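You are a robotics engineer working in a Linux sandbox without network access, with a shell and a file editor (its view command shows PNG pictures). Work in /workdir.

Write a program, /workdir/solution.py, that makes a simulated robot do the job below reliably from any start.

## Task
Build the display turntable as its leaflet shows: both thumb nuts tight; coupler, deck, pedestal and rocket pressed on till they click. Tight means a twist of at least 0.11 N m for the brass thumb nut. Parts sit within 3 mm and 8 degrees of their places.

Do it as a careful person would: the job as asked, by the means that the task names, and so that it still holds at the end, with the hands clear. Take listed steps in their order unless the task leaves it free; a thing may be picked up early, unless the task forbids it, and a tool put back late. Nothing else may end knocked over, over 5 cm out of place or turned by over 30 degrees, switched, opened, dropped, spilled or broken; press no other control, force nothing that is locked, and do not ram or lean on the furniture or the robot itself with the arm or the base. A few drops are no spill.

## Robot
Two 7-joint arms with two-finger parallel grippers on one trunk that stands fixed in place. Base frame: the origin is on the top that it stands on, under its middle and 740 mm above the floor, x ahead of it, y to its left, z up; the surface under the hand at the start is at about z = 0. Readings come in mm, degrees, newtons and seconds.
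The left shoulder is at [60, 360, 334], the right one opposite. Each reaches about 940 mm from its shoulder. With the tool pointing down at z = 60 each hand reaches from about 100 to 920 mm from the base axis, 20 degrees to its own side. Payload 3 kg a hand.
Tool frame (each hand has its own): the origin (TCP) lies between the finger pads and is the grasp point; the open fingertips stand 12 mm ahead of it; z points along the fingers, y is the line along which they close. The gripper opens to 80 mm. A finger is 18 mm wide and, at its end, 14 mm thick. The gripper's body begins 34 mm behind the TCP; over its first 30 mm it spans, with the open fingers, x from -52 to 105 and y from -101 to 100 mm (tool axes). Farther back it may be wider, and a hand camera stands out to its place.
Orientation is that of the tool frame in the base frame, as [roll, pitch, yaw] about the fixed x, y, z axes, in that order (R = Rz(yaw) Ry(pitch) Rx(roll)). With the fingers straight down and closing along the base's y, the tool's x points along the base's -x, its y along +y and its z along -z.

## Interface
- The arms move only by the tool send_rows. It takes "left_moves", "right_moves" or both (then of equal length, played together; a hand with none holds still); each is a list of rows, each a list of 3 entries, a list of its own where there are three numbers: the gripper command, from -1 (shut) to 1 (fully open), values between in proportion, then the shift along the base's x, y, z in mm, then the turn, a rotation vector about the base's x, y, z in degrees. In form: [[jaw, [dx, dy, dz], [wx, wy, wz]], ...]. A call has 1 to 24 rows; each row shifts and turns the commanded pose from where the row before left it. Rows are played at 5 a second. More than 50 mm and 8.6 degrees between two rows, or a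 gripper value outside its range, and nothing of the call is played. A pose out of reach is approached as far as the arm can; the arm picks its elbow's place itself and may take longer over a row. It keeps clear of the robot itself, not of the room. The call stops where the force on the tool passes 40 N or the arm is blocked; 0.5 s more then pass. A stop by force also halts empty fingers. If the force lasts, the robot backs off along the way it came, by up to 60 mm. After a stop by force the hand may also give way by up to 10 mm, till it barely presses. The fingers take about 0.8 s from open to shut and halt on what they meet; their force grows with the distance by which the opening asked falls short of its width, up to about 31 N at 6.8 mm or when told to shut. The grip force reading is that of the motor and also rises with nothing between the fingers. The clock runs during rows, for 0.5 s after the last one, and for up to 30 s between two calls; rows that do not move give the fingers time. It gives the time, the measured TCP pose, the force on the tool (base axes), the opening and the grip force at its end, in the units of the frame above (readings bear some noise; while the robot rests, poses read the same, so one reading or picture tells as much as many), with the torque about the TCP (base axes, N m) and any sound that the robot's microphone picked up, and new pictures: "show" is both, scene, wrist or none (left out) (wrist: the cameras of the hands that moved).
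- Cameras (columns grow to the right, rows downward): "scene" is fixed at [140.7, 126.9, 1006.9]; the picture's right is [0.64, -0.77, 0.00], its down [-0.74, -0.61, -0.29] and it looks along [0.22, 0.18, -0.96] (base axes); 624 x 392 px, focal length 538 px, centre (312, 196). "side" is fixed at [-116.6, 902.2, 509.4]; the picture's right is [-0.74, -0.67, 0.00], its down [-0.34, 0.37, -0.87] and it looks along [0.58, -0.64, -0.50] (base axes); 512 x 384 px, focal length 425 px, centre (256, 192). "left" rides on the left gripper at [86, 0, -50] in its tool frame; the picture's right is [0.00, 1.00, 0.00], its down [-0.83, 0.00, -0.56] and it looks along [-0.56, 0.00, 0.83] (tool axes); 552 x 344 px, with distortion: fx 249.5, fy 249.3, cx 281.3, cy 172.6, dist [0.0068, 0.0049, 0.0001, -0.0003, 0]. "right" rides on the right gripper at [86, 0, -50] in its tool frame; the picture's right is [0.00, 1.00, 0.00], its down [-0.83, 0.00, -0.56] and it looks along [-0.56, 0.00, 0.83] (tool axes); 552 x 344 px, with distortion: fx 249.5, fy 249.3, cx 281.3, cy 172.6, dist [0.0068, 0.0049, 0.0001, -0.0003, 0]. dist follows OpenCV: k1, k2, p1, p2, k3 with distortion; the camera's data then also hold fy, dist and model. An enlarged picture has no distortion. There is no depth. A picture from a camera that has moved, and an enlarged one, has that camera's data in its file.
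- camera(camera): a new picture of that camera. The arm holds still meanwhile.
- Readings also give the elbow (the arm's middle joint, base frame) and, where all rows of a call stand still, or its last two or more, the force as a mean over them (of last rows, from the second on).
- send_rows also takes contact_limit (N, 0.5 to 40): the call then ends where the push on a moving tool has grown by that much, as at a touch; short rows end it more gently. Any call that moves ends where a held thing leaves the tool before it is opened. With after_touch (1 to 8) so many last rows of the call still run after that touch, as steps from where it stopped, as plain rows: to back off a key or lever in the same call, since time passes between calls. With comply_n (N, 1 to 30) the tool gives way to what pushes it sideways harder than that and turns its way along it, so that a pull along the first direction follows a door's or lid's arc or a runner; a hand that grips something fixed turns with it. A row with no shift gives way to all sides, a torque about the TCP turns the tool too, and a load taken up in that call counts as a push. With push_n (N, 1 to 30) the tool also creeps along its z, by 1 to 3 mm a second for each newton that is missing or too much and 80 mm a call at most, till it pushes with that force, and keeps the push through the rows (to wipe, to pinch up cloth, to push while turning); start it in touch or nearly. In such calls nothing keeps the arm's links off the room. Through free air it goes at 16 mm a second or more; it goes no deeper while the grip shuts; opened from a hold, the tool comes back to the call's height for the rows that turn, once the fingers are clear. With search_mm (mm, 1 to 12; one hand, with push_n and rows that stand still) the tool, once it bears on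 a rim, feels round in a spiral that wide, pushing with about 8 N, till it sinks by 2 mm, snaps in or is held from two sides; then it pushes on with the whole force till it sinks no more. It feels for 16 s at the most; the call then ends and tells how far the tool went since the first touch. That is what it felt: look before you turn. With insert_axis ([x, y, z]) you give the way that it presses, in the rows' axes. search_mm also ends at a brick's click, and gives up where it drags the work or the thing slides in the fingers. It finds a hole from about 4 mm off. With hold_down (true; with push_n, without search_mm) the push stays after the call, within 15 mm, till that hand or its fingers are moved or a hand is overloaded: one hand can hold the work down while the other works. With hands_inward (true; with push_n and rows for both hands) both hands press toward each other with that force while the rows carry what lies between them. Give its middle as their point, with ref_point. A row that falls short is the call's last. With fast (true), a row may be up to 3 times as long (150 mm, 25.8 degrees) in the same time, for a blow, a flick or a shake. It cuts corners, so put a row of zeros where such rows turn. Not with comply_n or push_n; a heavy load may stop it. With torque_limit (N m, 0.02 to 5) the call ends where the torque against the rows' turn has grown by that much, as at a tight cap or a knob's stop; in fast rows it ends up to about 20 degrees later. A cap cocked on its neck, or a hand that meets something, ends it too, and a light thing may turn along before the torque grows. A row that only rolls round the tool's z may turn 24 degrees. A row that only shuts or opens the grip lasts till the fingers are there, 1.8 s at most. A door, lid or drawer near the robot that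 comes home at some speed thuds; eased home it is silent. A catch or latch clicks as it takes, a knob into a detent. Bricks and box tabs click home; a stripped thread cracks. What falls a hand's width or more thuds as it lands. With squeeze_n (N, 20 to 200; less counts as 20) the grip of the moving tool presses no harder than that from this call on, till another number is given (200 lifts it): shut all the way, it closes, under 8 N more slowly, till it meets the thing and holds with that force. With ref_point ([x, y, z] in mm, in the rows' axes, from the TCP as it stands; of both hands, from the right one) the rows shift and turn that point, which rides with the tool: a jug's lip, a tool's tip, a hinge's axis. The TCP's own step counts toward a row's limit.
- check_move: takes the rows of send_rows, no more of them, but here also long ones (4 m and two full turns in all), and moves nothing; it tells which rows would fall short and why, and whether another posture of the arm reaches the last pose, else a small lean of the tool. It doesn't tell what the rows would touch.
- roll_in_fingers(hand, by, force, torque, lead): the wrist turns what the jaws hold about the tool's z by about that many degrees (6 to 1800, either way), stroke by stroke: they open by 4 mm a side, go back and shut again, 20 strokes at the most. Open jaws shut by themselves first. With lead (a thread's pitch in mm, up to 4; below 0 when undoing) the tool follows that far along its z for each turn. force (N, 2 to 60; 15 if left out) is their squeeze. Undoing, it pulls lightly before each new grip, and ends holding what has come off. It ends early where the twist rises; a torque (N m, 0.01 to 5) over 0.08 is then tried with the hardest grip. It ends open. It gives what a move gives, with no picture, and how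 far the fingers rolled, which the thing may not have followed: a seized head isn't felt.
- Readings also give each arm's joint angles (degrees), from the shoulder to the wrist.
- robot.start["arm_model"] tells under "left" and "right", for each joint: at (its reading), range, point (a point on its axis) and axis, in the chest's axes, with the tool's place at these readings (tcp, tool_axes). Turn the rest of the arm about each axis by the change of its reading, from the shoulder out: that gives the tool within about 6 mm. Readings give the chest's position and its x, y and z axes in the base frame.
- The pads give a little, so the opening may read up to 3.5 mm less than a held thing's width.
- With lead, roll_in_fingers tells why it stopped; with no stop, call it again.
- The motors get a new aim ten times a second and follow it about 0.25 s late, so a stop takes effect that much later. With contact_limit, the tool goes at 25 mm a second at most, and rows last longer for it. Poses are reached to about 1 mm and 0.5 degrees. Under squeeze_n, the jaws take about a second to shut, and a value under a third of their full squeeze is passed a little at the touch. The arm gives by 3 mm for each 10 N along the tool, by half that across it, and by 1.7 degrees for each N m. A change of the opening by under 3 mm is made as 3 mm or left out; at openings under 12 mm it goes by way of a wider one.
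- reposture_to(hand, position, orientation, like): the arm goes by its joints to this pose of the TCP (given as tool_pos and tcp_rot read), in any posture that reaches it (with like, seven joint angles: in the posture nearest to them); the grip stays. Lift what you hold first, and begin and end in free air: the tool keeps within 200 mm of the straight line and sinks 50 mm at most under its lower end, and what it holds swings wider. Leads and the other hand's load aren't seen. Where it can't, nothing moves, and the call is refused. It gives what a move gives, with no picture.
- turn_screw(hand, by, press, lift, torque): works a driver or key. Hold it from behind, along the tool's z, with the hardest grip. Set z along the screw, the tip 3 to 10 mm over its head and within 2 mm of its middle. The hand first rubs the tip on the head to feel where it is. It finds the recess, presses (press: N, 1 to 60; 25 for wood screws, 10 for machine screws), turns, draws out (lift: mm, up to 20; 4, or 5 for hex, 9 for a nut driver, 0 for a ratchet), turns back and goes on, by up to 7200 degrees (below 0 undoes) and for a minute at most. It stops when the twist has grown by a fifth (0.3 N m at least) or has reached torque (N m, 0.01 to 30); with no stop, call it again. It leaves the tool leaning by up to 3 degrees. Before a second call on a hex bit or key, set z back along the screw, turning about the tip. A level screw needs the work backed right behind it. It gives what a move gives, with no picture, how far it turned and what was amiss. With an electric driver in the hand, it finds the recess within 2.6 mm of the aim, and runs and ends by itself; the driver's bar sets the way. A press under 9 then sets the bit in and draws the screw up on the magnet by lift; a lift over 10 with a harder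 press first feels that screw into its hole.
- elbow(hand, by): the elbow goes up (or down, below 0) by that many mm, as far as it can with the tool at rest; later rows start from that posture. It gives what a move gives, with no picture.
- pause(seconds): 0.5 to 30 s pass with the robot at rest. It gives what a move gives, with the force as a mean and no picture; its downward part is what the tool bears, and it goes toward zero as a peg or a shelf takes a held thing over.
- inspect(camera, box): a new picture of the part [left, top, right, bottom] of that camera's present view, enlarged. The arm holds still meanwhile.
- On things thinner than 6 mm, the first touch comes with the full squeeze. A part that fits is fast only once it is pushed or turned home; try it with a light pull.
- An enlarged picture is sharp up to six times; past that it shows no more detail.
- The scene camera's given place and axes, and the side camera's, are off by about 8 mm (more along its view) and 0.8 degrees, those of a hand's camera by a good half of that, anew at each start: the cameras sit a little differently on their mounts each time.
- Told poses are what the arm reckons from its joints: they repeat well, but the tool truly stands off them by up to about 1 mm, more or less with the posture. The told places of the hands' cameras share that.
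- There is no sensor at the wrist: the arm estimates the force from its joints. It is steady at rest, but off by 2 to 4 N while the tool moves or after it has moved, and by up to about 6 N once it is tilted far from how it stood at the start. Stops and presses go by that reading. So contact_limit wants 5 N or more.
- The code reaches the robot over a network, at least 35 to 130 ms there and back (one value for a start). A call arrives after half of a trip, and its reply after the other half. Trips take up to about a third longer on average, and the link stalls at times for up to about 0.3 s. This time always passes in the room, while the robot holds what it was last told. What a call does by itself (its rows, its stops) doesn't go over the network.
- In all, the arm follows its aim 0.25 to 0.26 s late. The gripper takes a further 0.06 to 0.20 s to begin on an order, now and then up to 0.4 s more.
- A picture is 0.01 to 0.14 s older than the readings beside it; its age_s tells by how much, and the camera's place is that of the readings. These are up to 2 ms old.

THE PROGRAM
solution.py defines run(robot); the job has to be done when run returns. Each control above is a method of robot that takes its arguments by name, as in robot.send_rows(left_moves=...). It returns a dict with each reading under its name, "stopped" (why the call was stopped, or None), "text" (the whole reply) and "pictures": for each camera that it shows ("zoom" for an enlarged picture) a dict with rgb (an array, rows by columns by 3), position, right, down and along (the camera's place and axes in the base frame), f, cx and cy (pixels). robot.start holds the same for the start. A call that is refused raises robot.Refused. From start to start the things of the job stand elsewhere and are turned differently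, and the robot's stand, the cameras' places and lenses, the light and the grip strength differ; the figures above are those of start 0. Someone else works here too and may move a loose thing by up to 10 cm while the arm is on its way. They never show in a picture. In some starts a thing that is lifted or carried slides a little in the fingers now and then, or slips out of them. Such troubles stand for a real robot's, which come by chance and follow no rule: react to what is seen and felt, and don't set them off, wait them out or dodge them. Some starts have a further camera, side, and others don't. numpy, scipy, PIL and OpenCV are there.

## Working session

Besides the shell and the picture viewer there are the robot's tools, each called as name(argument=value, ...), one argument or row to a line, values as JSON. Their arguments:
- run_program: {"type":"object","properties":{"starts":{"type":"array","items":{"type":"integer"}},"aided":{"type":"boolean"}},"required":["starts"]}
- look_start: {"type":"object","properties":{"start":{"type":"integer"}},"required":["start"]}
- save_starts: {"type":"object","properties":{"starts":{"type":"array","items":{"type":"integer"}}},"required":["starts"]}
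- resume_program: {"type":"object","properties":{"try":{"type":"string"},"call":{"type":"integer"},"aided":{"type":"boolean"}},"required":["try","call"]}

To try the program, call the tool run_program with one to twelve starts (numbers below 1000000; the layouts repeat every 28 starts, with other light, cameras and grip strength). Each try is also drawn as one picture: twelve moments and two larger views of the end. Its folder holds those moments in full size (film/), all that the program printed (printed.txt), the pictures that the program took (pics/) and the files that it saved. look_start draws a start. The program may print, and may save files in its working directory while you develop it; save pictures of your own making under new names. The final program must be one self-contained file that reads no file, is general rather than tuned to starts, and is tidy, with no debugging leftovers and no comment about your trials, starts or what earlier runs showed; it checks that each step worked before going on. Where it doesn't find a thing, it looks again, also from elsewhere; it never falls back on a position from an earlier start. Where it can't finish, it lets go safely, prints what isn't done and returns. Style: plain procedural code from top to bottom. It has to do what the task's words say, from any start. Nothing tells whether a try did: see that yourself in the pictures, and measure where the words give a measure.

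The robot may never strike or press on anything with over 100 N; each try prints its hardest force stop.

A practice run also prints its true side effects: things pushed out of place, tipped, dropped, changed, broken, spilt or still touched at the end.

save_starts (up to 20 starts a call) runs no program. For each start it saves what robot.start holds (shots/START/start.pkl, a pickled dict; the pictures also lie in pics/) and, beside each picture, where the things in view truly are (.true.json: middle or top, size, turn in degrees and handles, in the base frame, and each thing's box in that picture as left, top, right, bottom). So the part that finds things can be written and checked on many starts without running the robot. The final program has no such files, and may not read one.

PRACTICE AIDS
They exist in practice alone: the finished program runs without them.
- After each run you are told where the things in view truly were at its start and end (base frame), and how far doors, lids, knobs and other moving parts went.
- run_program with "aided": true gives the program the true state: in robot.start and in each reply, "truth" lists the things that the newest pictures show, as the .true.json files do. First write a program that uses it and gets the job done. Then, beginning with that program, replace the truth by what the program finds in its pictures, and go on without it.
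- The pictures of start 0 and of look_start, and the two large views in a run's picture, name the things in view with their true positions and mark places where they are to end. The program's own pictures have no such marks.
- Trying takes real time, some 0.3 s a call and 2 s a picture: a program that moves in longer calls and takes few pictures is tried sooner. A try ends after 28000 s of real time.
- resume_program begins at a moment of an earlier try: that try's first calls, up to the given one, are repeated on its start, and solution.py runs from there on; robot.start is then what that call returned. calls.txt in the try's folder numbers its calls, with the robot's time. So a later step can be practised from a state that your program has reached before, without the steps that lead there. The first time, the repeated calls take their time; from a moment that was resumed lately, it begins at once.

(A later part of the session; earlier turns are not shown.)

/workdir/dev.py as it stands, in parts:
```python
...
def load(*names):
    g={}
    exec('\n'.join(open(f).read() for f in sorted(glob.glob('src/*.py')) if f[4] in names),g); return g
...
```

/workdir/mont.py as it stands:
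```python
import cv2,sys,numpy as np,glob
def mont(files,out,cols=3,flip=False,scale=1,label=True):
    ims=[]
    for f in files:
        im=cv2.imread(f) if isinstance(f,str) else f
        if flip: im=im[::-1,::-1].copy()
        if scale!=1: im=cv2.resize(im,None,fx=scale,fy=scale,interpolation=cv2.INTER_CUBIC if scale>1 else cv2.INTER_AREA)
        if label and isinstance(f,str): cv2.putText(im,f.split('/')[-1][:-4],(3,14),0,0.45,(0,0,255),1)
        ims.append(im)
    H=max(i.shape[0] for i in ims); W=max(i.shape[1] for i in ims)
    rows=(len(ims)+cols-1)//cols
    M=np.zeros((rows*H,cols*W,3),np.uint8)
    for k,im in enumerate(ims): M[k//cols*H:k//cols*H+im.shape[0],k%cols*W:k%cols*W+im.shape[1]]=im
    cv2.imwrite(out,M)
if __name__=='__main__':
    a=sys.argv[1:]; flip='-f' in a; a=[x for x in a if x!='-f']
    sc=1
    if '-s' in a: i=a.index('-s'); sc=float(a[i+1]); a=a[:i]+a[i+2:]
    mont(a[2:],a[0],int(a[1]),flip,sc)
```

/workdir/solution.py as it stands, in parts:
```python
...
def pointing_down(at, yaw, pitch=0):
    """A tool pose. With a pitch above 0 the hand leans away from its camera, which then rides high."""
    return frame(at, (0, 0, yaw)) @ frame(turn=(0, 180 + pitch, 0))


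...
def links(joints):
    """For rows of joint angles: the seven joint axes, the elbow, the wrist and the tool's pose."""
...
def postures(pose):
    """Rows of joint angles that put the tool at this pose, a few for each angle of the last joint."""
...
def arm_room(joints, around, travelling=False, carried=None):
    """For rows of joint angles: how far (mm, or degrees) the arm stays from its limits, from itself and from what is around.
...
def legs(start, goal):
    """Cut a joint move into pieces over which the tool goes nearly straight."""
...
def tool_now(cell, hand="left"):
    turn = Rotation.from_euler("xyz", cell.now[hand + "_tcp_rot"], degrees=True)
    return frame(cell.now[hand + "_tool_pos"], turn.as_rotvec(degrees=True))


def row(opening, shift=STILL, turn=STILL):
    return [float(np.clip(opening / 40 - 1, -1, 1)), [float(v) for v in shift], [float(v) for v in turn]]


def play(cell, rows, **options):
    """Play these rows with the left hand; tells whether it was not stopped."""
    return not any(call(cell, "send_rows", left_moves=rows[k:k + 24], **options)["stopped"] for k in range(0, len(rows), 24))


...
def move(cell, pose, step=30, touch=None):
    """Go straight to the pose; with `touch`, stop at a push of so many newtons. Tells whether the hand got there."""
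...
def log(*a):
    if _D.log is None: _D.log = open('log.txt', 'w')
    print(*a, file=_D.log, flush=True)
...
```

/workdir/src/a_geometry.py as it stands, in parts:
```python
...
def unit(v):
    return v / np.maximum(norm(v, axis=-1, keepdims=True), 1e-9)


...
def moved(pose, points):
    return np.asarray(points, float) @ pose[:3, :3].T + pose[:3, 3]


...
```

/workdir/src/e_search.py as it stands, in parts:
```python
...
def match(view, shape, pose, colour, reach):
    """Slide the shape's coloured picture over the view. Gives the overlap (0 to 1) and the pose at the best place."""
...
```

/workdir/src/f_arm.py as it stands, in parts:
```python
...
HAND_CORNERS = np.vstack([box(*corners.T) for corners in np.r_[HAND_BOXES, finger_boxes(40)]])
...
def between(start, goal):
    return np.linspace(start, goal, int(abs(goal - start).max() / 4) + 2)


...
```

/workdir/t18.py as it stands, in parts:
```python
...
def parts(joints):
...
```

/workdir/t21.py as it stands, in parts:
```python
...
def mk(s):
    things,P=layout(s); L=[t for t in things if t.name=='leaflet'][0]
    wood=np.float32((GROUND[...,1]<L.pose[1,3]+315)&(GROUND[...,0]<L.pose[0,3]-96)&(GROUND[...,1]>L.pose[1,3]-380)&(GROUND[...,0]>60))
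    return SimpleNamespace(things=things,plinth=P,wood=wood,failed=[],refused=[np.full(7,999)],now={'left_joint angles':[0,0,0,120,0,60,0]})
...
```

```bash
cd /workdir; cat o1.txt | cut -c1-420; echo; grep -m4 "^close motor\|^plan.*motor" runs/035_start63/log.txt | cut -c1-220; grep -m2 "^close motor" runs/035_start69/log.txt; ls runs/035_start63/dbg_*close.jpg | head -5; echo; grep -B5 -A6 -m1 TROUBLE runs/035_start84/log.txt | grep -v "off aim" | cut -c1-200; grep "^mount" runs/035_start84/log.txt | cut -c1-150;  grep -B2 -m1 TROUBLE runs/035_start86/log.txt | cut -c1-200
```

```text
1 307s r286 spa:36 spa:87p55(S p55 l0):47>f44 mot:96f>f55 nut<6,0>:152p50(S p50 l0):60[96 c95] nut:48>f45[96 c111f] pos:60f pos:33 pos:67p-10>f31>p-10 pos:108p25f(S p25 l0):63p-10>f27>p-10 cou:64 dec:47(S p-0 l0):90 ped:40p30(S p30 l0):69 roc:103p40>p-62
22 89s r326 spa<5,0>:38(S p-0 l0):16 spa:76f mot:65f nut:18[96 c77] nut:39[96 c98] pos<6,0>:144p60(S p60 l0):20 pos:26 pos:74p-10>f33>p-10 pos:40 cou:31 dec:52 ped:42 roc:123p45f>p-57
23 125s r338 spa:12 spa:40 mot:69p5f>p5 nut:10[120 c70] nut:101p35(S p35 l0):64[120 c94] pos:17 pos:118p-15f>p-15 pos:68p10>p10 pos:35 cou:59f dec:28 ped:36 roc:NOGRASP@448,75
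10 168s r338 spa:17 spa:34 mot:75p45(S p45 l0):83f nut:84f[120 c70] nut:33[120 c94] pos:14 pos:58p5f>p5 pos:57p5>f37>p5 pos:78p10f>p10 cou:72p50(S p50 l0):62 dec:28 ped:52 roc<52,23>:102p-5(S p-5 l102):106p45>p-57
20 110s r326 spa:17 spa:43 mot:71p5f>p5 nut:291p5(S p5 l90)<30,12>:136p-15(S p55 l20):16[96 c77] nut:38[96 c107] pos:72p-10>p-10 pos:27 pos:48>f44 pos:41 cou:79p60(S p60 l0):31 dec:48 ped:46 roc:107p45>p-57
14 92s r335 spa:14 spa:36 mot:86p-10f>p-10 nut:17[96 c75] nut<52,23>:173p-20(S p55 l15):32[96 c94] pos:58f pos:38p5>p5 pos:170p-10f>p-10 pos:62p5>p5 cou:63p40(S p40 l0):72 dec:32 ped:39 roc:123p40f>p-62
9 216s r238 spa:49>f44 spa:100p35>p35 mot:88f>f48 nut:50>f46[96 c112f] nut:52p35(S p35 l0):80>f51[96 c130f] pos:163p-15f>f42>p-15 pos:63p20>p20 pos:117p15>f56>p15 pos:108p5f>f55>p5 cou:95>f57 dec:62p40(S p40 l0):95p30>p30 ped:99p30>p30 roc:109p35>p-60
11 287s r283 spa:52 spa:60p35(S p35 l0):72>f42 mot:63>f47 nut:95p-20(S p55 l15):73[96 c110] nut:45>f44[96 c109f] pos:35p-25(S p-25 l0):58>f51 pos:22 pos:54>f49 pos:92p10f>f35>p10 cou:71p50(S p50 l0):35(S p-0 l0):98 dec:65 ped:69 roc:66

plan (77, True, array([ 244.91,  244.63,   14.99, -124.53, -124.9 ,   -5.44]), array([ 105.,   15.,  -77.,  157., -154.,  -24.,   94.])) motor [244.85 263.45  17.35] lean 0 yaw -90 sure 0.43 
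close motor [245.2  263.81  17.35] lean 0 yaw -90 sure 0.25 T[245.0, 264.0, 18.0] y-90.0 t0 d0.3
plan (68, True, array([ 244.67,  244.51,   14.99, -124.61, -124.83,   -5.44]), array([ 105.,   15.,  -77.,  157., -154.,  -24.,   94.])) motor [244.64 263.32  17.35] lean 0 yaw -90 sure 0.37 
close motor [245.32 263.85  17.35] lean 0 yaw -90 sure 0.26 T[245.0, 264.0, 18.0] y-90.0 t0 d0.4
close motor [311.8  324.69  17.35] lean 0 yaw -84 sure 0.29 T[312.0, 325.0, 18.0] y-84.0 t0 d0.4
close motor [311.56 324.76  17.35] lean 0 yaw -84 sure 0.29 T[312.0, 325.0, 18.0] y-84.0 t0 d0.5
runs/035_start63/dbg_0038_close.jpg
runs/035_start63/dbg_0072_close.jpg
runs/035_start63/dbg_0106_close.jpg
runs/035_start63/dbg_0139_close.jpg
runs/035_start63/dbg_0166_close.jpg

  #78 t132.4 r175 send3 [468.3, 550.9, 88.9] [-179.9, 0.0, 179.9] F[1.1, -0.2, -0.8] w11.2 g33.4 
  #79 t134.0 r177 send5 [468.2, 551.2, 174.9] [-179.9, 0.0, 179.9] F[0.0, 0.8, -0.9] w11.2 g32.9 
mount [ 300.23  247.95   45.42 -125.04  129.48    0.  ] [-21.  13.  53. 150. 155. -24. -37.] 41
TROUBLE reposture_to was refused: it found no way there; nothing moved
===== spacer False 134.0
hold spacer [-0.18  0.07  0.28 -0.02  0.07  0.  ] 0.97
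set down [455.82 487.93  19.29   0.   179.93   0.  ] [-19.  -6.   2. 153.   0.  33. -18.] True
  #82 t146.1 r200 repo0 [455.4, 488.0, 175.1] [-179.9, 0.1, 179.9] F[0.0, 0.0, -0.5] w11.2 g33.0 dq 1 dp [-0.42  0.07  0.1 ] 
  #83 t147.3 r201 send3 [456.0, 488.2, 88.9] [-179.9, 0.1, 179.9] F[-0.1, 0.9, -0.4] w11.2 g33.2 
mount [ 362.79  245.65   45.14  -26.48 -178.04   -0.  ] [-36. -45.  68. 165.  56.  52. -35.] 29
mount [ 300.23  247.95   45.42 -125.04  129.48    0.  ] [-21.  13.  53. 150. 155. -24. -37.] 41
mount [ 300.23  247.95   45.42 -154.29   92.71   -0.  ] [-23.  13.  55. 151. 153. -24.  -6.] 42
mount [ 300.23  247.95   45.42 -173.03   49.62   -0.  ] [-21.  13.  53. 150. 155. -24.  23.] 43
mount [300.23 247.95  45.42 -87.27 157.43   0.  ] [-23.  13.  55. 151. 153. -24. -66.] 43
mount [300.23 247.95  45.42 -43.55 174.65   0.  ] [-21.  13.  53. 150. 155. -24. -97.] 43
mount [300.23 247.95  45.42   3.14 179.97   0.  ] [ -23.   13.   55.  151.  153.  -24. -126.] 44
mount [ 300.23  247.95   45.42 -165.07   71.78   -0.  ] [  72.   13.  -54.  150. -154.  -24.  -53.] 44
mount [300.23 247.95  45.42  49.62 173.03   0.  ] [ -21.   13.   53.  150.  155.  -24. -157.] 45
  #17 t20.5 r15 repo0 [417.4, 183.5, 380.8] [180.0, -34.1, 179.9] F[-2.6, 0.8, 2.2] w80.0 g0.1 dq 1 dp [-0.04 -0.43 -0.61] 
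  #21 t23.3 r17 repo0 [417.1, -56.6, 381.1] [-179.9, -34.0, 179.9] F[-1.8, 0.3, 3.3] w80.0 g0.0 dq 1 dp [-0.34 -0.53 -0.31] 
TROUBLE the camera can't be brought to where it would see
```

```bash
cd /workdir && python mont.py v/m.png 2 runs/035_start63/dbg_0139_close.jpg runs/035_start63/dbg_0166_close.jpg && cat > e17.py <<'EOF'
def repo(robot,joints,what):
    pose = links(np.array(joints,float)[None])[3][0]
    o = Rotation.from_matrix(pose[:3, :3]).as_euler("xyz", degrees=True)
    try:
        r=robot.reposture_to(hand="left", position=pose[:3, 3].tolist(), orientation=o.tolist(), like=list(map(float,joints))); ok=True
        log('ok ',what,np.round(joints),pose[:3,3].round(),'->',np.round(r['left_joint angles']),r['time'],r['left_opening'])
    except robot.Refused as e: ok=False; log('REF',what,np.round(joints),pose[:3,3].round(),str(e)[:60])
    return ok
def run(robot):
    q0=np.array([-19,-6,2,153,0,33,-18.]); g=np.array([-21,13,53,150,155,-24,-37.])
    log(robot.start['left_joint angles'],robot.start['left_opening'])
    log('legs',[q.round() for q in legs(q0,g)])
    for name,d in (('plinth',0),('side',75)):
        off=np.array([d,0,0,0,0,0,0])
        repo(robot,q0,'home')
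        for f in (1,.95,.9,.8,.7,.5,.3):
            if repo(robot,q0+(g+off-q0)*f,f'{name} f{f}'): break
        for f2 in (1,.97,.94,.9,.8,.7):
            if f2>f and repo(robot,q0+(g+off-q0)*f2,f'{name} then f{f2}'): break
        if f2<1 and f<1: repo(robot,g+off,name+' last')
    repo(robot,q0,'home')
    for z in (175,140,120,105,95):
        Q=postures(pointing_down((395,246,z),180)); repo(robot,q0,'home'); repo(robot,Q[np.argmin(abs(Q[:,2])+1000*(abs(Q[:,4])>90))],f'normal z{z}')
EOF
cat src/[a-y]_*.py e17.py > solution.py; grep -n "^7[6-9] \|^2[0-9] " runs/035_start84/calls.txt | head -20
```

```text
20:20 23.5 s inspect
21:21 25.9 s reposture_to
22:22 27.0 s pause
23:23 27.1 s inspect
24:24 27.2 s inspect
25:25 34.5 s reposture_to
26:26 35.6 s pause
27:27 35.7 s inspect
28:28 35.8 s inspect
29:29 36.1 s inspect
76:76 130.1 s send_rows
77:77 131.2 s send_rows
78:78 132.4 s send_rows
79:79 134.0 s send_rows
```

View /workdir/v/m.png

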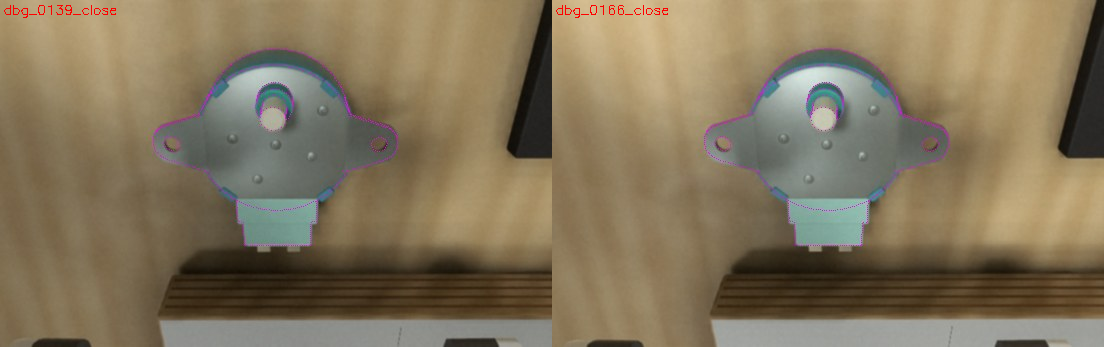

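resume_program(
  try="035_start84",
  call=79,
)

```text
start 84: the program ran to its end; ended at 147 s after 33 calls; force stops 0; side effects: tt spacer0 is still touched; picture: runs/036_start84/film.png
truly, at the start (base frame, mm): square turntable plinth middle [332.0, 261.0, 28.0], turned -92.0 degrees; teal gear motor middle [295.0, 414.0, 18.0], turned -90.0 degrees; nylon spacer middle [469.0, 552.0, 10.0], turned 31.0 degrees; nylon spacer middle [475.0, 485.0, 10.0], turned -8.0 degrees; roller post middle [450.0, 336.0, 21.0], turned 97.0 degrees; roller post middle [493.0, 404.0, 21.0], turned -63.0 degrees; roller post middle [517.0, 515.0, 21.0], turned 80.0 degrees; roller post middle [462.0, 281.0, 21.0], turned -166.0 degrees; brass thumb nut middle [448.0, 423.0, 7.0], turned -144.0 degrees; brass thumb nut middle [338.0, 487.0, 7.0], turned 136.0 degrees; cross coupler middle [150.0, 502.0, 13.0], turned 68.0 degrees; round card deck middle [353.0, 38.0, 10.0], turned -79.0 degrees; round pedestal middle [472.0, 229.0, 21.0], turned -166.0 degrees; model rocket middle [523.0, 0.0, 13.0], turned 60.0 degrees; pin rack middle [390.0, 475.0, 7.0], turned -90.0 degrees; turntable leaflet middle [634.0, 270.0, 133.0], turned -90.0 degrees
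truly, at the end (base frame, mm): square turntable plinth middle [332.0, 261.0, 28.0], turned -92.0 degrees; teal gear motor middle [295.0, 414.0, 18.0], turned -90.0 degrees; nylon spacer middle [104.0, 51.0, 93.0], turned 20.0 degrees; nylon spacer middle [363.0, 246.0, 37.0], turned -9.0 degrees; roller post middle [450.0, 336.0, 21.0], turned 97.0 degrees; roller post middle [493.0, 404.0, 21.0], turned -63.0 degrees; roller post middle [517.0, 515.0, 21.0], turned 80.0 degrees; roller post middle [462.0, 281.0, 21.0], turned -166.0 degrees; brass thumb nut middle [448.0, 423.0, 7.0], turned -144.0 degrees; brass thumb nut middle [338.0, 487.0, 7.0], turned 136.0 degrees; cross coupler middle [150.0, 502.0, 13.0], turned 68.0 degrees; round card deck middle [353.0, 38.0, 10.0], turned -79.0 degrees; round pedestal middle [472.0, 229.0, 21.0], turned -166.0 degrees; model rocket middle [523.0, 0.0, 13.0], turned 60.0 degrees; yellow patch lead middle [285.0, -122.0, 3.0]; blue patch lead middle [373.0, -122.0, 3.0]
```

```bash
cd /workdir && cat $(ls -d runs/036*)/log.txt | cut -c1-200
```

```text
[-24.2, -1.0, -0.9, 146.4, 0.2, 34.6, -25.4] 11.2
legs [array([-21.,  13.,  53., 150., 155., -24., -37.])]
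ok  home [-19.  -6.   2. 153.   0.  33. -18.] [457. 482. 173.] -> [-20.  -6.   3. 153.   0.  33. -18.] 135.0 11.2
REF plinth f1 [-21.  13.  53. 150. 155. -24. -37.] [302. 247. 104.] it found no way there; nothing moved
REF plinth f0.95 [-21.  12.  50. 150. 147. -21. -36.] [332. 265. 101.] it found no way there; nothing moved
REF plinth f0.9 [-21.  11.  48. 150. 140. -18. -35.] [360. 281. 102.] it found no way there; nothing moved
REF plinth f0.8 [-21.   9.  43. 151. 124. -13. -33.] [412. 310. 108.] it found no way there; nothing moved
REF plinth f0.7 [-20.   7.  38. 151. 108.  -7. -31.] [456. 333. 119.] it found no way there; nothing moved
ok  plinth f0.5 [-20.   4.  28. 152.  78.   4. -28.] [509. 366. 146.] -> [-19.   4.  27. 152.  77.   5. -28.] 138.0 11.2
REF plinth then f1 [-21.  13.  53. 150. 155. -24. -37.] [302. 247. 104.] it found no way there; nothing moved
REF plinth then f0.97 [-21.  12.  51. 150. 150. -22. -36.] [320. 258. 102.] it found no way there; nothing moved
REF plinth then f0.94 [-21.  12.  50. 150. 146. -21. -36.] [337. 268. 101.] it found no way there; nothing moved
REF plinth then f0.9 [-21.  11.  48. 150. 140. -18. -35.] [360. 281. 102.] it found no way there; nothing moved
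REF plinth then f0.8 [-21.   9.  43. 151. 124. -13. -33.] [412. 310. 108.] it found no way there; nothing moved
ok  plinth then f0.7 [-20.   7.  38. 151. 108.  -7. -31.] [456. 333. 119.] -> [-19.   7.  37. 152. 106.  -7. -28.] 140.0 11.2
ok  plinth last [-21.  13.  53. 150. 155. -24. -37.] [302. 247. 104.] -> [-22.  13.  54. 150. 154. -24. -36.] 142.4 11.2
REF home [-19.  -6.   2. 153.   0.  33. -18.] [457. 482. 173.] it found no way there; nothing moved
REF side f1 [ 54.  13.  53. 150. 155. -24. -37.] [ 13.  97. 104.] it found no way there; nothing moved
REF side f0.95 [ 50.  12.  50. 150. 147. -21. -36.] [ 57.  72. 101.] it found no way there; nothing moved
ok  side f0.9 [ 47.  11.  48. 150. 140. -18. -35.] [102.  52. 102.] -> [ 44.  12.  51. 150. 138. -19. -33.] 145.3 11.6
REF side then f1 [ 54.  13.  53. 150. 155. -24. -37.] [ 13.  97. 104.] it found no way there; nothing moved
REF side then f0.97 [ 52.  12.  51. 150. 150. -22. -36.] [ 39.  82. 102.] it found no way there; nothing moved
REF side then f0.94 [ 50.  12.  50. 150. 146. -21. -36.] [ 66.  68. 101.] it found no way there; nothing moved
REF side last [ 54.  13.  53. 150. 155. -24. -37.] [ 13.  97. 104.] it found no way there; nothing moved
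REF home [-19.  -6.   2. 153.   0.  33. -18.] [457. 482. 173.] it found no way there; nothing moved
REF home [-19.  -6.   2. 153.   0.  33. -18.] [457. 482. 173.] it found no way there; nothing moved
REF normal z175 [  19.  -17.   -1.  164.   -0.   33. -161.] [395. 246. 175.] it found no way there; nothing moved
REF home [-19.  -6.   2. 153.   0.  33. -18.] [457. 482. 173.] it found no way there; nothing moved
REF normal z140 [  19.  -10.   -1.  165.   -0.   25. -161.] [395. 246. 140.] it found no way there; nothing moved
REF home [-19.  -6.   2. 153.   0.  33. -18.] [457. 482. 173.] it found no way there; nothing moved
REF normal z120 [  20.   -5.   -1.  165.   -0.   21. -161.] [395. 246. 120.] it found no way there; nothing moved
REF home [-19.  -6.   2. 153.   0.  33. -18.] [457. 482. 173.] it found no way there; nothing moved
REF normal z105 [  21.   -2.   -2.  164.   -0.   18. -161.] [395. 246. 105.] it found no way there; nothing moved
REF home [-19.  -6.   2. 153.   0.  33. -18.] [457. 482. 173.] it found no way there; nothing moved
REF normal z95 [  -9.    0.   27.  164.   -0.   16. -161.] [395. 246.  95.] it found no way there; nothing moved
```

```bash
cd /workdir && export OMP_NUM_THREADS=1 OPENBLAS_NUM_THREADS=1 && cat > t22.py <<'EOF'
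from dev import *
import re
globals().update(load(*'abcdefg'))
np.set_printoptions(precision=0)
q=np.array([-24.2, -1.0, -0.9, 146.4, 0.2, 34.6, -25.4])
for l in open(glob.glob('runs/036*/log.txt')[0]):
    if l[:3] not in('ok ','REF'): continue
    A=[np.array(a.split(),float) for a in re.findall(r'\[([^\]]*)\]',l)]
    T=links(between(q,A[0]))[3]; P=T[:,:3,3]; Z=T[:,:3,2]
    tilt=np.degrees(np.arccos(-Z[:,2])); rel=np.degrees(np.arccos(np.clip(Z@Z[0],-1,1))); up=T[:,2,:3]; upr=np.degrees(np.arccos(np.clip(up@up[0],-1,1)))
    off=norm(np.cross(P-P[0],unit(P[-1]-P[0])),axis=1).max()
    print(l[:22],f'z {P[0,2]:.0f}>{P[-1,2]:.0f} min {P[:,2].min():.0f} tilt {tilt[0]:.0f}>{tilt[-1]:.0f} max {tilt.max():.0f} axisturn {rel.max():.0f} upturn {upr.max():.0f} end {upr[-1]:.0f} off {off:.0f} dq {abs(q-A[0]).max():.0f}')
    if l[:2]=='ok': q=A[2]
print()
for f in sorted(glob.glob('runs/03[35]_*/log.txt')):
    prev=None
    for l in open(f):
        m=re.match(r'  #(\d+) \S+ \S+ (\w+)\S* ?.*?\[(.*?)\] \[(.*?)\] F\[.*?\] w(\S+) g(\S+)',l)
        if m:
            p=np.array(m[3].split(','),float); o=np.array(m[4].split(','),float)
            if m[2][:4]=='repo' and float(m[6])>10 and (abs(p[2]-prev[0][2])>15 or abs(o[1]-prev[1][1])>8): print(f[5:16],m[1],prev[0],prev[1],p,o)
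            prev=p,o
EOF
python t22.py
```

```text
ok  home [-19.  -6.    z 175>173 min 173 tilt 0>0 max 0 axisturn 0 upturn 0 end 0 off 2 dq 7
REF plinth f1 [-21.  1 z 173>104 min 101 tilt 0>0 max 25 axisturn 25 upturn 25 end 0 off 108 dq 155
REF plinth f0.95 [-21. z 173>102 min 102 tilt 0>5 max 25 axisturn 25 upturn 26 end 5 off 104 dq 147
REF plinth f0.9 [-21.  z 173>103 min 103 tilt 0>9 max 25 axisturn 26 upturn 26 end 9 off 99 dq 140
REF plinth f0.8 [-21.  z 173>108 min 108 tilt 0>16 max 25 axisturn 25 upturn 25 end 16 off 85 dq 124
REF plinth f0.7 [-20.  z 173>121 min 121 tilt 0>21 max 25 axisturn 25 upturn 26 end 22 off 65 dq 108
ok  plinth f0.5 [-20.  z 173>139 min 139 tilt 0>24 max 24 axisturn 25 upturn 25 end 25 off 26 dq 78
REF plinth then f1 [-2 z 138>104 min 101 tilt 24>0 max 24 axisturn 24 upturn 25 end 25 off 17 dq 78
REF plinth then f0.97  z 138>103 min 102 tilt 24>3 max 24 axisturn 21 upturn 21 end 21 off 13 dq 73
REF plinth then f0.94  z 138>102 min 102 tilt 24>5 max 24 axisturn 20 upturn 20 end 20 off 12 dq 69
REF plinth then f0.9 [ z 138>103 min 103 tilt 24>9 max 24 axisturn 16 upturn 16 end 16 off 9 dq 63
REF plinth then f0.8 [ z 138>108 min 108 tilt 24>16 max 24 axisturn 11 upturn 9 end 9 off 5 dq 47
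ok  plinth then f0.7 [ z 138>121 min 121 tilt 24>21 max 24 axisturn 6 upturn 4 end 4 off 2 dq 31
ok  plinth last [-21.  z 118>104 min 101 tilt 21>0 max 21 axisturn 21 upturn 21 end 21 off 9 dq 49
REF home [-19.  -6.    z 105>173 min 102 tilt 1>0 max 25 axisturn 25 upturn 25 end 1 off 108 dq 154
REF side f1 [ 54.  13. z 105>104 min 104 tilt 1>0 max 1 axisturn 1 upturn 0 end 0 off 56 dq 76
REF side f0.95 [ 50.   z 105>102 min 102 tilt 1>5 max 5 axisturn 4 upturn 5 end 5 off 44 dq 72
ok  side f0.9 [ 47.  1 z 105>103 min 102 tilt 1>9 max 9 axisturn 9 upturn 9 end 9 off 38 dq 69
REF side then f1 [ 54. z 102>104 min 102 tilt 9>0 max 9 axisturn 9 upturn 9 end 9 off 3 dq 17
REF side then f0.97 [  z 102>103 min 102 tilt 9>3 max 9 axisturn 5 upturn 5 end 5 off 1 dq 12
REF side then f0.94 [  z 102>102 min 102 tilt 9>5 max 9 axisturn 3 upturn 3 end 3 off 0 dq 8
REF side last [ 54.  1 z 102>104 min 102 tilt 9>0 max 9 axisturn 9 upturn 9 end 9 off 3 dq 17
REF home [-19.  -6.    z 102>173 min 102 tilt 9>0 max 25 axisturn 17 upturn 17 end 9 off 224 dq 138
REF home [-19.  -6.    z 102>173 min 102 tilt 9>0 max 25 axisturn 17 upturn 17 end 9 off 224 dq 138
REF normal z175 [  19. z 102>176 min 102 tilt 9>0 max 24 axisturn 15 upturn 26 end 9 off 143 dq 138
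REF home [-19.  -6.    z 102>173 min 102 tilt 9>0 max 25 axisturn 17 upturn 17 end 9 off 224 dq 138
REF normal z140 [  19. z 102>139 min 102 tilt 9>0 max 21 axisturn 13 upturn 25 end 9 off 132 dq 138
REF home [-19.  -6.    z 102>173 min 102 tilt 9>0 max 25 axisturn 17 upturn 17 end 9 off 224 dq 138
REF normal z120 [  20. z 102>115 min 102 tilt 9>1 max 20 axisturn 11 upturn 23 end 8 off 125 dq 138
REF home [-19.  -6.    z 102>173 min 102 tilt 9>0 max 25 axisturn 17 upturn 17 end 9 off 224 dq 138
REF normal z105 [  21. z 102>106 min 102 tilt 9>0 max 19 axisturn 11 upturn 23 end 9 off 122 dq 138
REF home [-19.  -6.    z 102>173 min 102 tilt 9>0 max 25 axisturn 17 upturn 17 end 9 off 224 dq 138
REF normal z95 [  -9.  z 102>97 min 97 tilt 9>0 max 20 axisturn 11 upturn 23 end 9 off 125 dq 138

035_start84 242 [461. 485. 176.] [-180.    0.  156.] [506. 295. 147.] [162. -18.  60.]
035_start84 245 [506. 295. 147.] [162. -18.  60.] [456. 485. 175.] [180.   0. 156.]
```

```bash
cd /workdir && cat > e17.py <<'EOF'
def repo(cell,joints,what):
    pose = links(np.array(joints,float)[None])[3][0]; p0=tool_now(cell)[:3,3]
    o = Rotation.from_matrix(pose[:3, :3]).as_euler("xyz", degrees=True)
    try:
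        r=cell.robot.reposture_to(hand="left", position=pose[:3, 3].tolist(), orientation=o.tolist(), like=list(map(float,joints))); ok=True; cell.now.update(r); cell.aim=pose
    except cell.robot.Refused as e: ok=False
    log('ok ' if ok else 'REF',what,p0.round(),pose[:3,3].round(),np.round(joints),cell.now['left_opening']); return ok
def Q(at,flip=False,yaw=180):
    q=postures(pointing_down(at,yaw)); around=SimpleNamespace(tree=cKDTree([[0,0,-999]]),refused=np.full((1,7),999))
    return q[np.argmin(0.1*abs(q[:,2])+1000*((abs(q[:,4])>90)!=flip)+1000*(q[:,4]<-90)-np.minimum(arm_room(q,around,True),10))]
def run(robot):
    cell=SimpleNamespace(robot=robot,now=dict(robot.start),heard='',held=None,opening=0); cell.aim=tool_now(cell)
    def go(at):
        if not repo(cell,Q(at),'n'): move(cell,pointing_down(at,180))
    for xy in ((457,482),(395,246),(380,640)):
        for z in (175,300,175,130,175,105,175): go((*xy,z))
    for z0,z1 in ((105,105),(130,105),(175,105)):
        go((380,640,z0))
        if repo(cell,Q((240,560,z1),True),'flip'):
            if not repo(cell,Q((380,640,z0)),'back'): repo(cell,Q((380,640,105)),'back low')
    go((380,640,105)); repo(cell,Q((240,560,105),True),'flip'); repo(cell,Q((300,247,105),True),'over plinth'); repo(cell,Q((420,150,105)),'unflip'); repo(cell,Q((420,150,130)),'unflip')
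EOF
cat src/[a-y]_*.py e17.py > solution.py
```

```text
(no output)
```

resume_program(
  try="035_start84",
  call=79,
)

```text
start 84: the program ran to its end; ended at 177 s after 37 calls; force stops 0; side effects: tt spacer0 is still touched; picture: runs/037_start84/film.png
truly, at the start (base frame, mm): square turntable plinth middle [332.0, 261.0, 28.0], turned -92.0 degrees; teal gear motor middle [295.0, 414.0, 18.0], turned -90.0 degrees; nylon spacer middle [469.0, 552.0, 10.0], turned 31.0 degrees; nylon spacer middle [475.0, 485.0, 10.0], turned -8.0 degrees; roller post middle [450.0, 336.0, 21.0], turned 97.0 degrees; roller post middle [493.0, 404.0, 21.0], turned -63.0 degrees; roller post middle [517.0, 515.0, 21.0], turned 80.0 degrees; roller post middle [462.0, 281.0, 21.0], turned -166.0 degrees; brass thumb nut middle [448.0, 423.0, 7.0], turned -144.0 degrees; brass thumb nut middle [338.0, 487.0, 7.0], turned 136.0 degrees; cross coupler middle [150.0, 502.0, 13.0], turned 68.0 degrees; round card deck middle [353.0, 38.0, 10.0], turned -79.0 degrees; round pedestal middle [472.0, 229.0, 21.0], turned -166.0 degrees; model rocket middle [523.0, 0.0, 13.0], turned 60.0 degrees; pin rack middle [390.0, 475.0, 7.0], turned -90.0 degrees; turntable leaflet middle [634.0, 270.0, 133.0], turned -90.0 degrees
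truly, at the end (base frame, mm): square turntable plinth middle [332.0, 261.0, 28.0], turned -92.0 degrees; teal gear motor middle [295.0, 414.0, 18.0], turned -90.0 degrees; nylon spacer middle [420.0, 150.0, 121.0], turned -173.0 degrees; nylon spacer middle [363.0, 246.0, 37.0], turned -9.0 degrees; roller post middle [450.0, 336.0, 21.0], turned 97.0 degrees; roller post middle [493.0, 404.0, 21.0], turned -63.0 degrees; roller post middle [517.0, 515.0, 21.0], turned 80.0 degrees; roller post middle [462.0, 281.0, 21.0], turned -166.0 degrees; brass thumb nut middle [448.0, 423.0, 7.0], turned -144.0 degrees; brass thumb nut middle [338.0, 487.0, 7.0], turned 136.0 degrees; cross coupler middle [150.0, 502.0, 13.0], turned 68.0 degrees; round card deck middle [353.0, 38.0, 10.0], turned -79.0 degrees; round pedestal middle [472.0, 229.0, 21.0], turned -166.0 degrees; model rocket middle [523.0, 0.0, 13.0], turned 60.0 degrees; turntable leaflet middle [634.0, 270.0, 133.0], turned -90.0 degrees; white patch lead middle [461.0, -122.0, 3.0]
```

```bash
cd /workdir && grep -v "^  " $(ls -d runs/037*)/log.txt | cut -c1-200
```

```text
ok  n [468. 551. 175.] [457. 482. 175.] [ -17.   -6.   -1.  153.   -0.   33. -197.] 11.2
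ok  n [457. 481. 175.] [457. 482. 300.] [ -17.  -21.   -0.  146.   -0.   55. -197.] 11.2
ok  n [456. 482. 300.] [457. 482. 175.] [ -17.   -6.   -1.  153.   -0.   33. -197.] 11.2
ok  n [457. 482. 174.] [457. 482. 130.] [ -20.    1.    3.  154.   -0.   25. -197.] 11.2
ok  n [457. 482. 130.] [457. 482. 175.] [ -17.   -6.   -1.  153.   -0.   33. -197.] 11.2
ok  n [457. 481. 175.] [457. 482. 105.] [ -18.    5.    0.  153.   -0.   21. -197.] 11.2
ok  n [457. 482. 105.] [457. 482. 175.] [ -17.   -6.   -1.  153.   -0.   33. -197.] 11.2
ok  n [457. 482. 175.] [395. 246. 175.] [  19.  -17.   -1.  164.   -0.   33. -161.] 11.2
ok  n [395. 245. 175.] [395. 246. 300.] [  19.  -33.   -0.  155.   -0.   57. -161.] 11.2
ok  n [395. 246. 300.] [395. 246. 175.] [  19.  -17.   -1.  164.   -0.   33. -161.] 11.6
ok  n [395. 246. 174.] [395. 246. 130.] [  20.   -8.   -1.  165.   -0.   23. -161.] 11.6
ok  n [395. 246. 130.] [395. 246. 175.] [  19.  -17.   -1.  164.   -0.   33. -161.] 11.6
ok  n [395. 246. 175.] [395. 246. 105.] [  21.   -2.   -2.  164.   -0.   18. -161.] 11.6
ok  n [395. 245. 105.] [395. 246. 175.] [  19.  -17.   -1.  164.   -0.   33. -161.] 11.6
ok  n [395. 246. 175.] [380. 640. 175.] [  35.  -21.  -80.  149.  -34.   40. -197.] 11.6
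ok  n [380. 639. 175.] [380. 640. 300.] [  18.  -33.  -55.  142.  -31.   62. -197.] 11.6
ok  n [380. 640. 300.] [380. 640. 175.] [  35.  -21.  -80.  149.  -34.   40. -197.] 11.6
REF n [380. 640. 175.] [380. 640. 130.] [-125.   17.   78.  150.  -34.   31. -197.] 11.6
ok  n [380. 640. 130.] [380. 640. 175.] [  35.  -21.  -80.  149.  -34.   40. -197.] 11.6
REF n [380. 640. 175.] [380. 640. 105.] [-109.   16.   62.  150.  -34.   26. -197.] 11.6
ok  n [380. 640. 105.] [380. 640. 175.] [  35.  -21.  -80.  149.  -34.   40. -197.] 11.6
REF n [380. 639. 176.] [380. 640. 105.] [-109.   16.   62.  150.  -34.   26. -197.] 11.6
REF flip [380. 640. 105.] [240. 560. 105.] [-94.  13.  54. 150. 154. -25. -17.] 11.6
REF n [380. 640. 105.] [380. 640. 130.] [-125.   17.   78.  150.  -34.   31. -197.] 11.6
REF flip [379. 639. 130.] [240. 560. 105.] [-94.  13.  54. 150. 154. -25. -17.] 11.6
ok  n [379. 639. 130.] [380. 640. 175.] [  35.  -21.  -80.  149.  -34.   40. -197.] 11.6
REF flip [380. 640. 175.] [240. 560. 105.] [-94.  13.  54. 150. 154. -25. -17.] 11.6
REF n [380. 640. 175.] [380. 640. 105.] [-109.   16.   62.  150.  -34.   26. -197.] 11.6
REF flip [380. 640. 105.] [240. 560. 105.] [-94.  13.  54. 150. 154. -25. -17.] 11.6
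REF over plinth [380. 640. 105.] [300. 247. 105.] [-21.  13.  53. 150. 155. -24.  55.] 11.6
ok  unflip [380. 640. 105.] [420. 150. 105.] [  26.    6.    4.  153.   -1.   21. -149.] 11.6
ok  unflip [420. 150. 104.] [420. 150. 130.] [  10.    1.   20.  153.   -1.   25. -149.] 11.6
```

```bash
cd /workdir && export OMP_NUM_THREADS=1 OPENBLAS_NUM_THREADS=1 && cat > t22.py <<'EOF'
from t21 import *
from t18 import parts
cell=mk(0); cell.things=[t for t in cell.things if t.name!='spacer']
trees=[(t.name,cKDTree(moved(t.pose,t.shape.skin))) for t in cell.things]
def show(w,a,b):
    Q=between(np.array(a,float),np.array(b,float)); T=links(Q)[3]; P=T[:,:3,3]; tilt=np.degrees(np.arccos(-T[:,2,2]))
    off=norm(np.cross(P-P[0],unit(P[-1]-P[0])),axis=1).max(); H=np.array([moved(t,HAND_CORNERS) for t in T])
    d=sorted((int(tr.query(P)[0].min()),n,int(tr.query(P[0])[0]),int(tr.query(P[-1])[0])) for n,tr in trees)[:2]
    e=sorted((int(tr.query(H.reshape(-1,3))[0].min()),n,int(tr.query(H[0])[0].min()),int(tr.query(H[-1])[0].min())) for n,tr in trees)[:2]
    print(w,f'z {P[0,2]:.0f}>{P[-1,2]:.0f} [{P[:,2].min():.0f},{P[:,2].max():.0f}] tilt {tilt[0]:.0f}>{tilt[-1]:.0f} max {tilt.max():.0f} off {off:.0f} sh {parts(Q)[0][0].min():.0f} tcp',d,'hand',e)
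show('REF swap',[35,-21,-80,149,-34,40,-197],[-125,17,78,150,-34,31,-197])
show('ok  n   ',[19,-17,-1,164,0,33,-161],[35,-21,-80,149,-34,40,-197])
a=[15,-9,-60,150,-30,27,-195]
show('ok unflp',a,[26,6,4,153,-1,21,-149]); show('REF flip',a,[-21,13,53,150,155,-24,55])
q0=np.array([-19,-6,2,153,0,33,-18.]); g=np.array([-21,13,53,150,155,-24,-37.]); F=lambda f:q0+(g-q0)*f
f5=[-19,4,27,152,77,5,-28]; f7=[-19,7,37,152,106,-7,-28]
show('REF 0-.7',q0,F(.7)); show('ok  0-.5',q0,F(.5)); show('ok .5-.7',f5,F(.7)); show('REF.5-.8',f5,F(.8)); show('REF.5-1 ',f5,g); show('ok .7-1 ',f7,g); show('ok side ',g,[47,11,48,150,140,-18,-35])
EOF
python t22.py; grep "^  #" runs/037*/log.txt | head -0; grep -c . runs/036*/calls.txt; grep reposture runs/036*/calls.txt | tail -8
```

```text
REF swap z 176>129 [103,215] tilt 0>0 max 19 off 60 sh 112 tcp [(148, 'rack', 199, 162), (176, 'nut', 223, 191)] hand [(113, 'rack', 172, 131), (125, 'nut', 191, 155)]
ok  n    z 176>176 [176,206] tilt 0>0 max 4 off 70 sh 123 tcp [(123, 'plinth', 123, 329), (151, 'post', 152, 390)] hand [(111, 'plinth', 111, 262), (127, 'leaflet', 151, 218)]
ok unflp z 194>104 [104,194] tilt 12>0 max 12 off 96 sh 135 tcp [(79, 'plinth', 366, 79), (80, 'pedestal', 464, 109)] hand [(57, 'leaflet', 228, 88), (63, 'pedestal', 370, 77)]
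REF flip z 194>104 [101,208] tilt 12>0 max 27 off 170 sh 112 tcp [(47, 'plinth', 366, 47), (76, 'post', 370, 178)] hand [(35, 'plinth', 279, 39), (63, 'post', 283, 126)]
REF 0-.7 z 173>119 [119,173] tilt 0>21 max 25 off 65 sh 146 tcp [(78, 'post', 194, 78), (92, 'post', 236, 92)] hand [(58, 'post', 161, 58), (69, 'plinth', 169, 69)]
ok  0-.5 z 173>146 [146,173] tilt 0>25 max 25 off 23 sh 155 tcp [(105, 'leaflet', 165, 107), (111, 'post', 156, 111)] hand [(81, 'post', 129, 81), (83, 'leaflet', 148, 84)]
ok .5-.7 z 138>119 [119,138] tilt 24>21 max 24 off 2 sh 146 tcp [(78, 'post', 112, 78), (92, 'post', 130, 92)] hand [(58, 'post', 87, 58), (69, 'plinth', 108, 69)]
REF.5-.8 z 138>108 [108,138] tilt 24>16 max 24 off 5 sh 144 tcp [(73, 'post', 112, 79), (76, 'plinth', 137, 76)] hand [(51, 'plinth', 108, 51), (56, 'post', 87, 66)]
REF.5-1  z 138>104 [101,138] tilt 24>0 max 24 off 17 sh 103 tcp [(47, 'plinth', 137, 47), (72, 'post', 112, 178)] hand [(31, 'plinth', 108, 40), (55, 'post', 87, 120)]
ok .7-1  z 118>104 [101,118] tilt 21>0 max 21 off 9 sh 103 tcp [(47, 'plinth', 95, 47), (73, 'post', 76, 178)] hand [(32, 'plinth', 67, 40), (58, 'post', 58, 120)]
ok side  z 104>103 [102,104] tilt 0>9 max 9 off 37 sh 103 tcp [(47, 'plinth', 47, 203), (120, 'deck', 167, 200)] hand [(40, 'plinth', 40, 168), (94, 'deck', 141, 183)]
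84
33 66.3 s reposture_to
46 86.7 s reposture_to
68 119.1 s reposture_to
80 135.0 s reposture_to
81 138.0 s reposture_to
82 140.0 s reposture_to
83 142.4 s reposture_to
84 145.3 s reposture_to
```

```bash
cd /workdir && python - <<'EOF'
s=open('e17.py').read(); s=s[:s.index('def run')]+'''
def run(robot):
    cell=SimpleNamespace(robot=robot,now=dict(robot.start),heard='',held=None,opening=0); cell.aim=tool_now(cell)
    q0=np.array([-19,-6,2,153,0,33,-18.]); g=np.array([-21,13,53,150,155,-24,-37.])
    for empty in (0,1):
        for d1,d7 in ((0,0),(-50,0),(0,-90),(0,-160),(0,90),(-50,-160)) if not empty else ((0,0),(-50,0)):
            F=lambda f:q0+(g-q0)*f+np.array([d1,0,0,0,0,0,d7]); w=f'e{empty} {d1},{d7}'
            repo(cell,F(0),w+' home')
            if repo(cell,F(1),w+' 0-1'):
                if not repo(cell,F(0),w+' 1-0'): repo(cell,F(.7),w+' 1-.7'); repo(cell,F(.5),w+' .7-.5'); repo(cell,F(0),w+' .5-0')
                continue
            if repo(cell,F(.5),w+' 0-.5'):
                if repo(cell,F(.8),w+' .5-.8'): repo(cell,F(.5),w+' .8-.5')
                repo(cell,F(0),w+' .5-0')
        if not empty:
            repo(cell,Q((400,640,60)),'drop'); play(cell,[row(12.4+7)]*4); repo(cell,Q((400,640,175)),'up')
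'''
open('e17.py','w').write(s)
EOF
cat src/[a-y]_*.py e17.py > solution.py
```

```text
(no output)
```

resume_program(
  try="035_start84",
  call=79,
)

```text
start 84: the program ran to its end; ended at 223 s after 41 calls; force stops 0; side effects: none; picture: runs/038_start84/film.png
truly, at the start (base frame, mm): square turntable plinth middle [332.0, 261.0, 28.0], turned -92.0 degrees; teal gear motor middle [295.0, 414.0, 18.0], turned -90.0 degrees; nylon spacer middle [469.0, 552.0, 10.0], turned 31.0 degrees; nylon spacer middle [475.0, 485.0, 10.0], turned -8.0 degrees; roller post middle [450.0, 336.0, 21.0], turned 97.0 degrees; roller post middle [493.0, 404.0, 21.0], turned -63.0 degrees; roller post middle [517.0, 515.0, 21.0], turned 80.0 degrees; roller post middle [462.0, 281.0, 21.0], turned -166.0 degrees; brass thumb nut middle [448.0, 423.0, 7.0], turned -144.0 degrees; brass thumb nut middle [338.0, 487.0, 7.0], turned 136.0 degrees; cross coupler middle [150.0, 502.0, 13.0], turned 68.0 degrees; round card deck middle [353.0, 38.0, 10.0], turned -79.0 degrees; round pedestal middle [472.0, 229.0, 21.0], turned -166.0 degrees; model rocket middle [523.0, 0.0, 13.0], turned 60.0 degrees; pin rack middle [390.0, 475.0, 7.0], turned -90.0 degrees; turntable leaflet middle [634.0, 270.0, 133.0], turned -90.0 degrees
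truly, at the end (base frame, mm): square turntable plinth middle [332.0, 261.0, 28.0], turned -92.0 degrees; teal gear motor middle [295.0, 414.0, 18.0], turned -90.0 degrees; nylon spacer middle [398.0, 641.0, 10.0], turned -169.0 degrees; nylon spacer middle [363.0, 246.0, 37.0], turned -9.0 degrees; roller post middle [450.0, 336.0, 21.0], turned 97.0 degrees; roller post middle [493.0, 404.0, 21.0], turned -63.0 degrees; roller post middle [517.0, 515.0, 21.0], turned 80.0 degrees; roller post middle [462.0, 281.0, 21.0], turned -166.0 degrees; brass thumb nut middle [448.0, 423.0, 7.0], turned -144.0 degrees; brass thumb nut middle [338.0, 487.0, 7.0], turned 136.0 degrees; cross coupler middle [150.0, 502.0, 13.0], turned 68.0 degrees; round card deck middle [353.0, 38.0, 10.0], turned -79.0 degrees; round pedestal middle [472.0, 229.0, 21.0], turned -166.0 degrees; model rocket middle [523.0, 0.0, 13.0], turned 60.0 degrees; pin rack middle [390.0, 475.0, 7.0], turned -90.0 degrees; motor test rig middle [350.0, -420.0, 30.0], turned -90.0 degrees
```

```bash
cd /workdir && grep -v "^  " $(ls -d runs/038*)/log.txt | cut -c1-62
```

```text
ok  e0 0,0 home [468. 551. 175.] [457. 482. 173.] [-19.  -6.  
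REF e0 0,0 0-1 [457. 481. 173.] [302. 247. 104.] [-21.  13.  5
ok  e0 0,0 0-.5 [457. 481. 173.] [509. 366. 146.] [-20.   4.  
REF e0 0,0 .5-.8 [508. 366. 145.] [412. 310. 108.] [-21.   9. 
ok  e0 0,0 .5-0 [508. 366. 145.] [457. 482. 173.] [-19.  -6.  
ok  e0 -50,0 home [457. 482. 173.] [222. 743. 173.] [-69.  -6.
REF e0 -50,0 0-1 [221. 742. 173.] [302. 472. 104.] [-71.  13. 
ok  e0 -50,0 0-.5 [221. 742. 173.] [344. 708. 146.] [-70.   4.
REF e0 -50,0 .5-.8 [343. 708. 146.] [325. 598. 108.] [-71.   9
ok  e0 -50,0 .5-0 [343. 708. 146.] [222. 743. 173.] [-69.  -6.
ok  e0 0,-90 home [221. 742. 173.] [457. 482. 173.] [ -19.   -
REF e0 0,-90 0-1 [457. 482. 173.] [302. 247. 104.] [ -21.   13
ok  e0 0,-90 0-.5 [457. 482. 173.] [509. 366. 146.] [ -20.    
ok  e0 0,-90 .5-.8 [509. 366. 146.] [412. 310. 108.] [ -21.   
REF e0 0,-90 .8-.5 [412. 310. 108.] [509. 366. 146.] [ -20.   
REF e0 0,-90 .5-0 [412. 310. 108.] [457. 482. 173.] [ -19.   -
REF e0 0,-160 home [412. 310. 108.] [457. 482. 173.] [ -19.   
ok  e0 0,-160 0-1 [412. 310. 108.] [302. 247. 104.] [ -21.   1
REF e0 0,-160 1-0 [301. 246. 104.] [457. 482. 173.] [ -19.   -
ok  e0 0,-160 1-.7 [301. 246. 104.] [456. 333. 119.] [ -20.   
ok  e0 0,-160 .7-.5 [455. 333. 119.] [509. 366. 146.] [ -20.  
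ok  e0 0,-160 .5-0 [509. 366. 146.] [457. 482. 173.] [ -19.   
ok  e0 0,90 home [457. 482. 173.] [457. 482. 173.] [-19.  -6. 
REF e0 0,90 0-1 [457. 482. 173.] [302. 247. 104.] [-21.  13.  
ok  e0 0,90 0-.5 [457. 482. 173.] [509. 366. 146.] [-20.   4. 
REF e0 0,90 .5-.8 [509. 366. 146.] [412. 310. 108.] [-21.   9.
ok  e0 0,90 .5-0 [509. 366. 146.] [457. 482. 173.] [-19.  -6. 
ok  e0 -50,-160 home [457. 482. 173.] [222. 743. 173.] [ -69. 
REF e0 -50,-160 0-1 [221. 742. 173.] [302. 472. 104.] [ -71.  
ok  e0 -50,-160 0-.5 [221. 742. 173.] [344. 708. 146.] [ -70. 
REF e0 -50,-160 .5-.8 [344. 708. 146.] [325. 598. 108.] [ -71.
ok  e0 -50,-160 .5-0 [344. 708. 146.] [222. 743. 173.] [ -69. 
ok  drop [222. 742. 173.] [400. 640.  60.] [ -75.   20.   30. 
ok  up [399. 640.  60.] [400. 640. 175.] [  50.  -81.  -84.  1
ok  e1 0,0 home [400. 640. 175.] [457. 482. 173.] [-19.  -6.  
ok  e1 0,0 0-1 [457. 483. 173.] [302. 247. 104.] [-21.  13.  5
ok  e1 0,0 1-0 [301. 247. 104.] [457. 482. 173.] [-19.  -6.   
ok  e1 -50,0 home [456. 482. 173.] [222. 743. 173.] [-69.  -6.
ok  e1 -50,0 0-1 [222. 743. 173.] [302. 472. 104.] [-71.  13. 
ok  e1 -50,0 1-0 [303. 472. 104.] [222. 743. 173.] [-69.  -6. 
```

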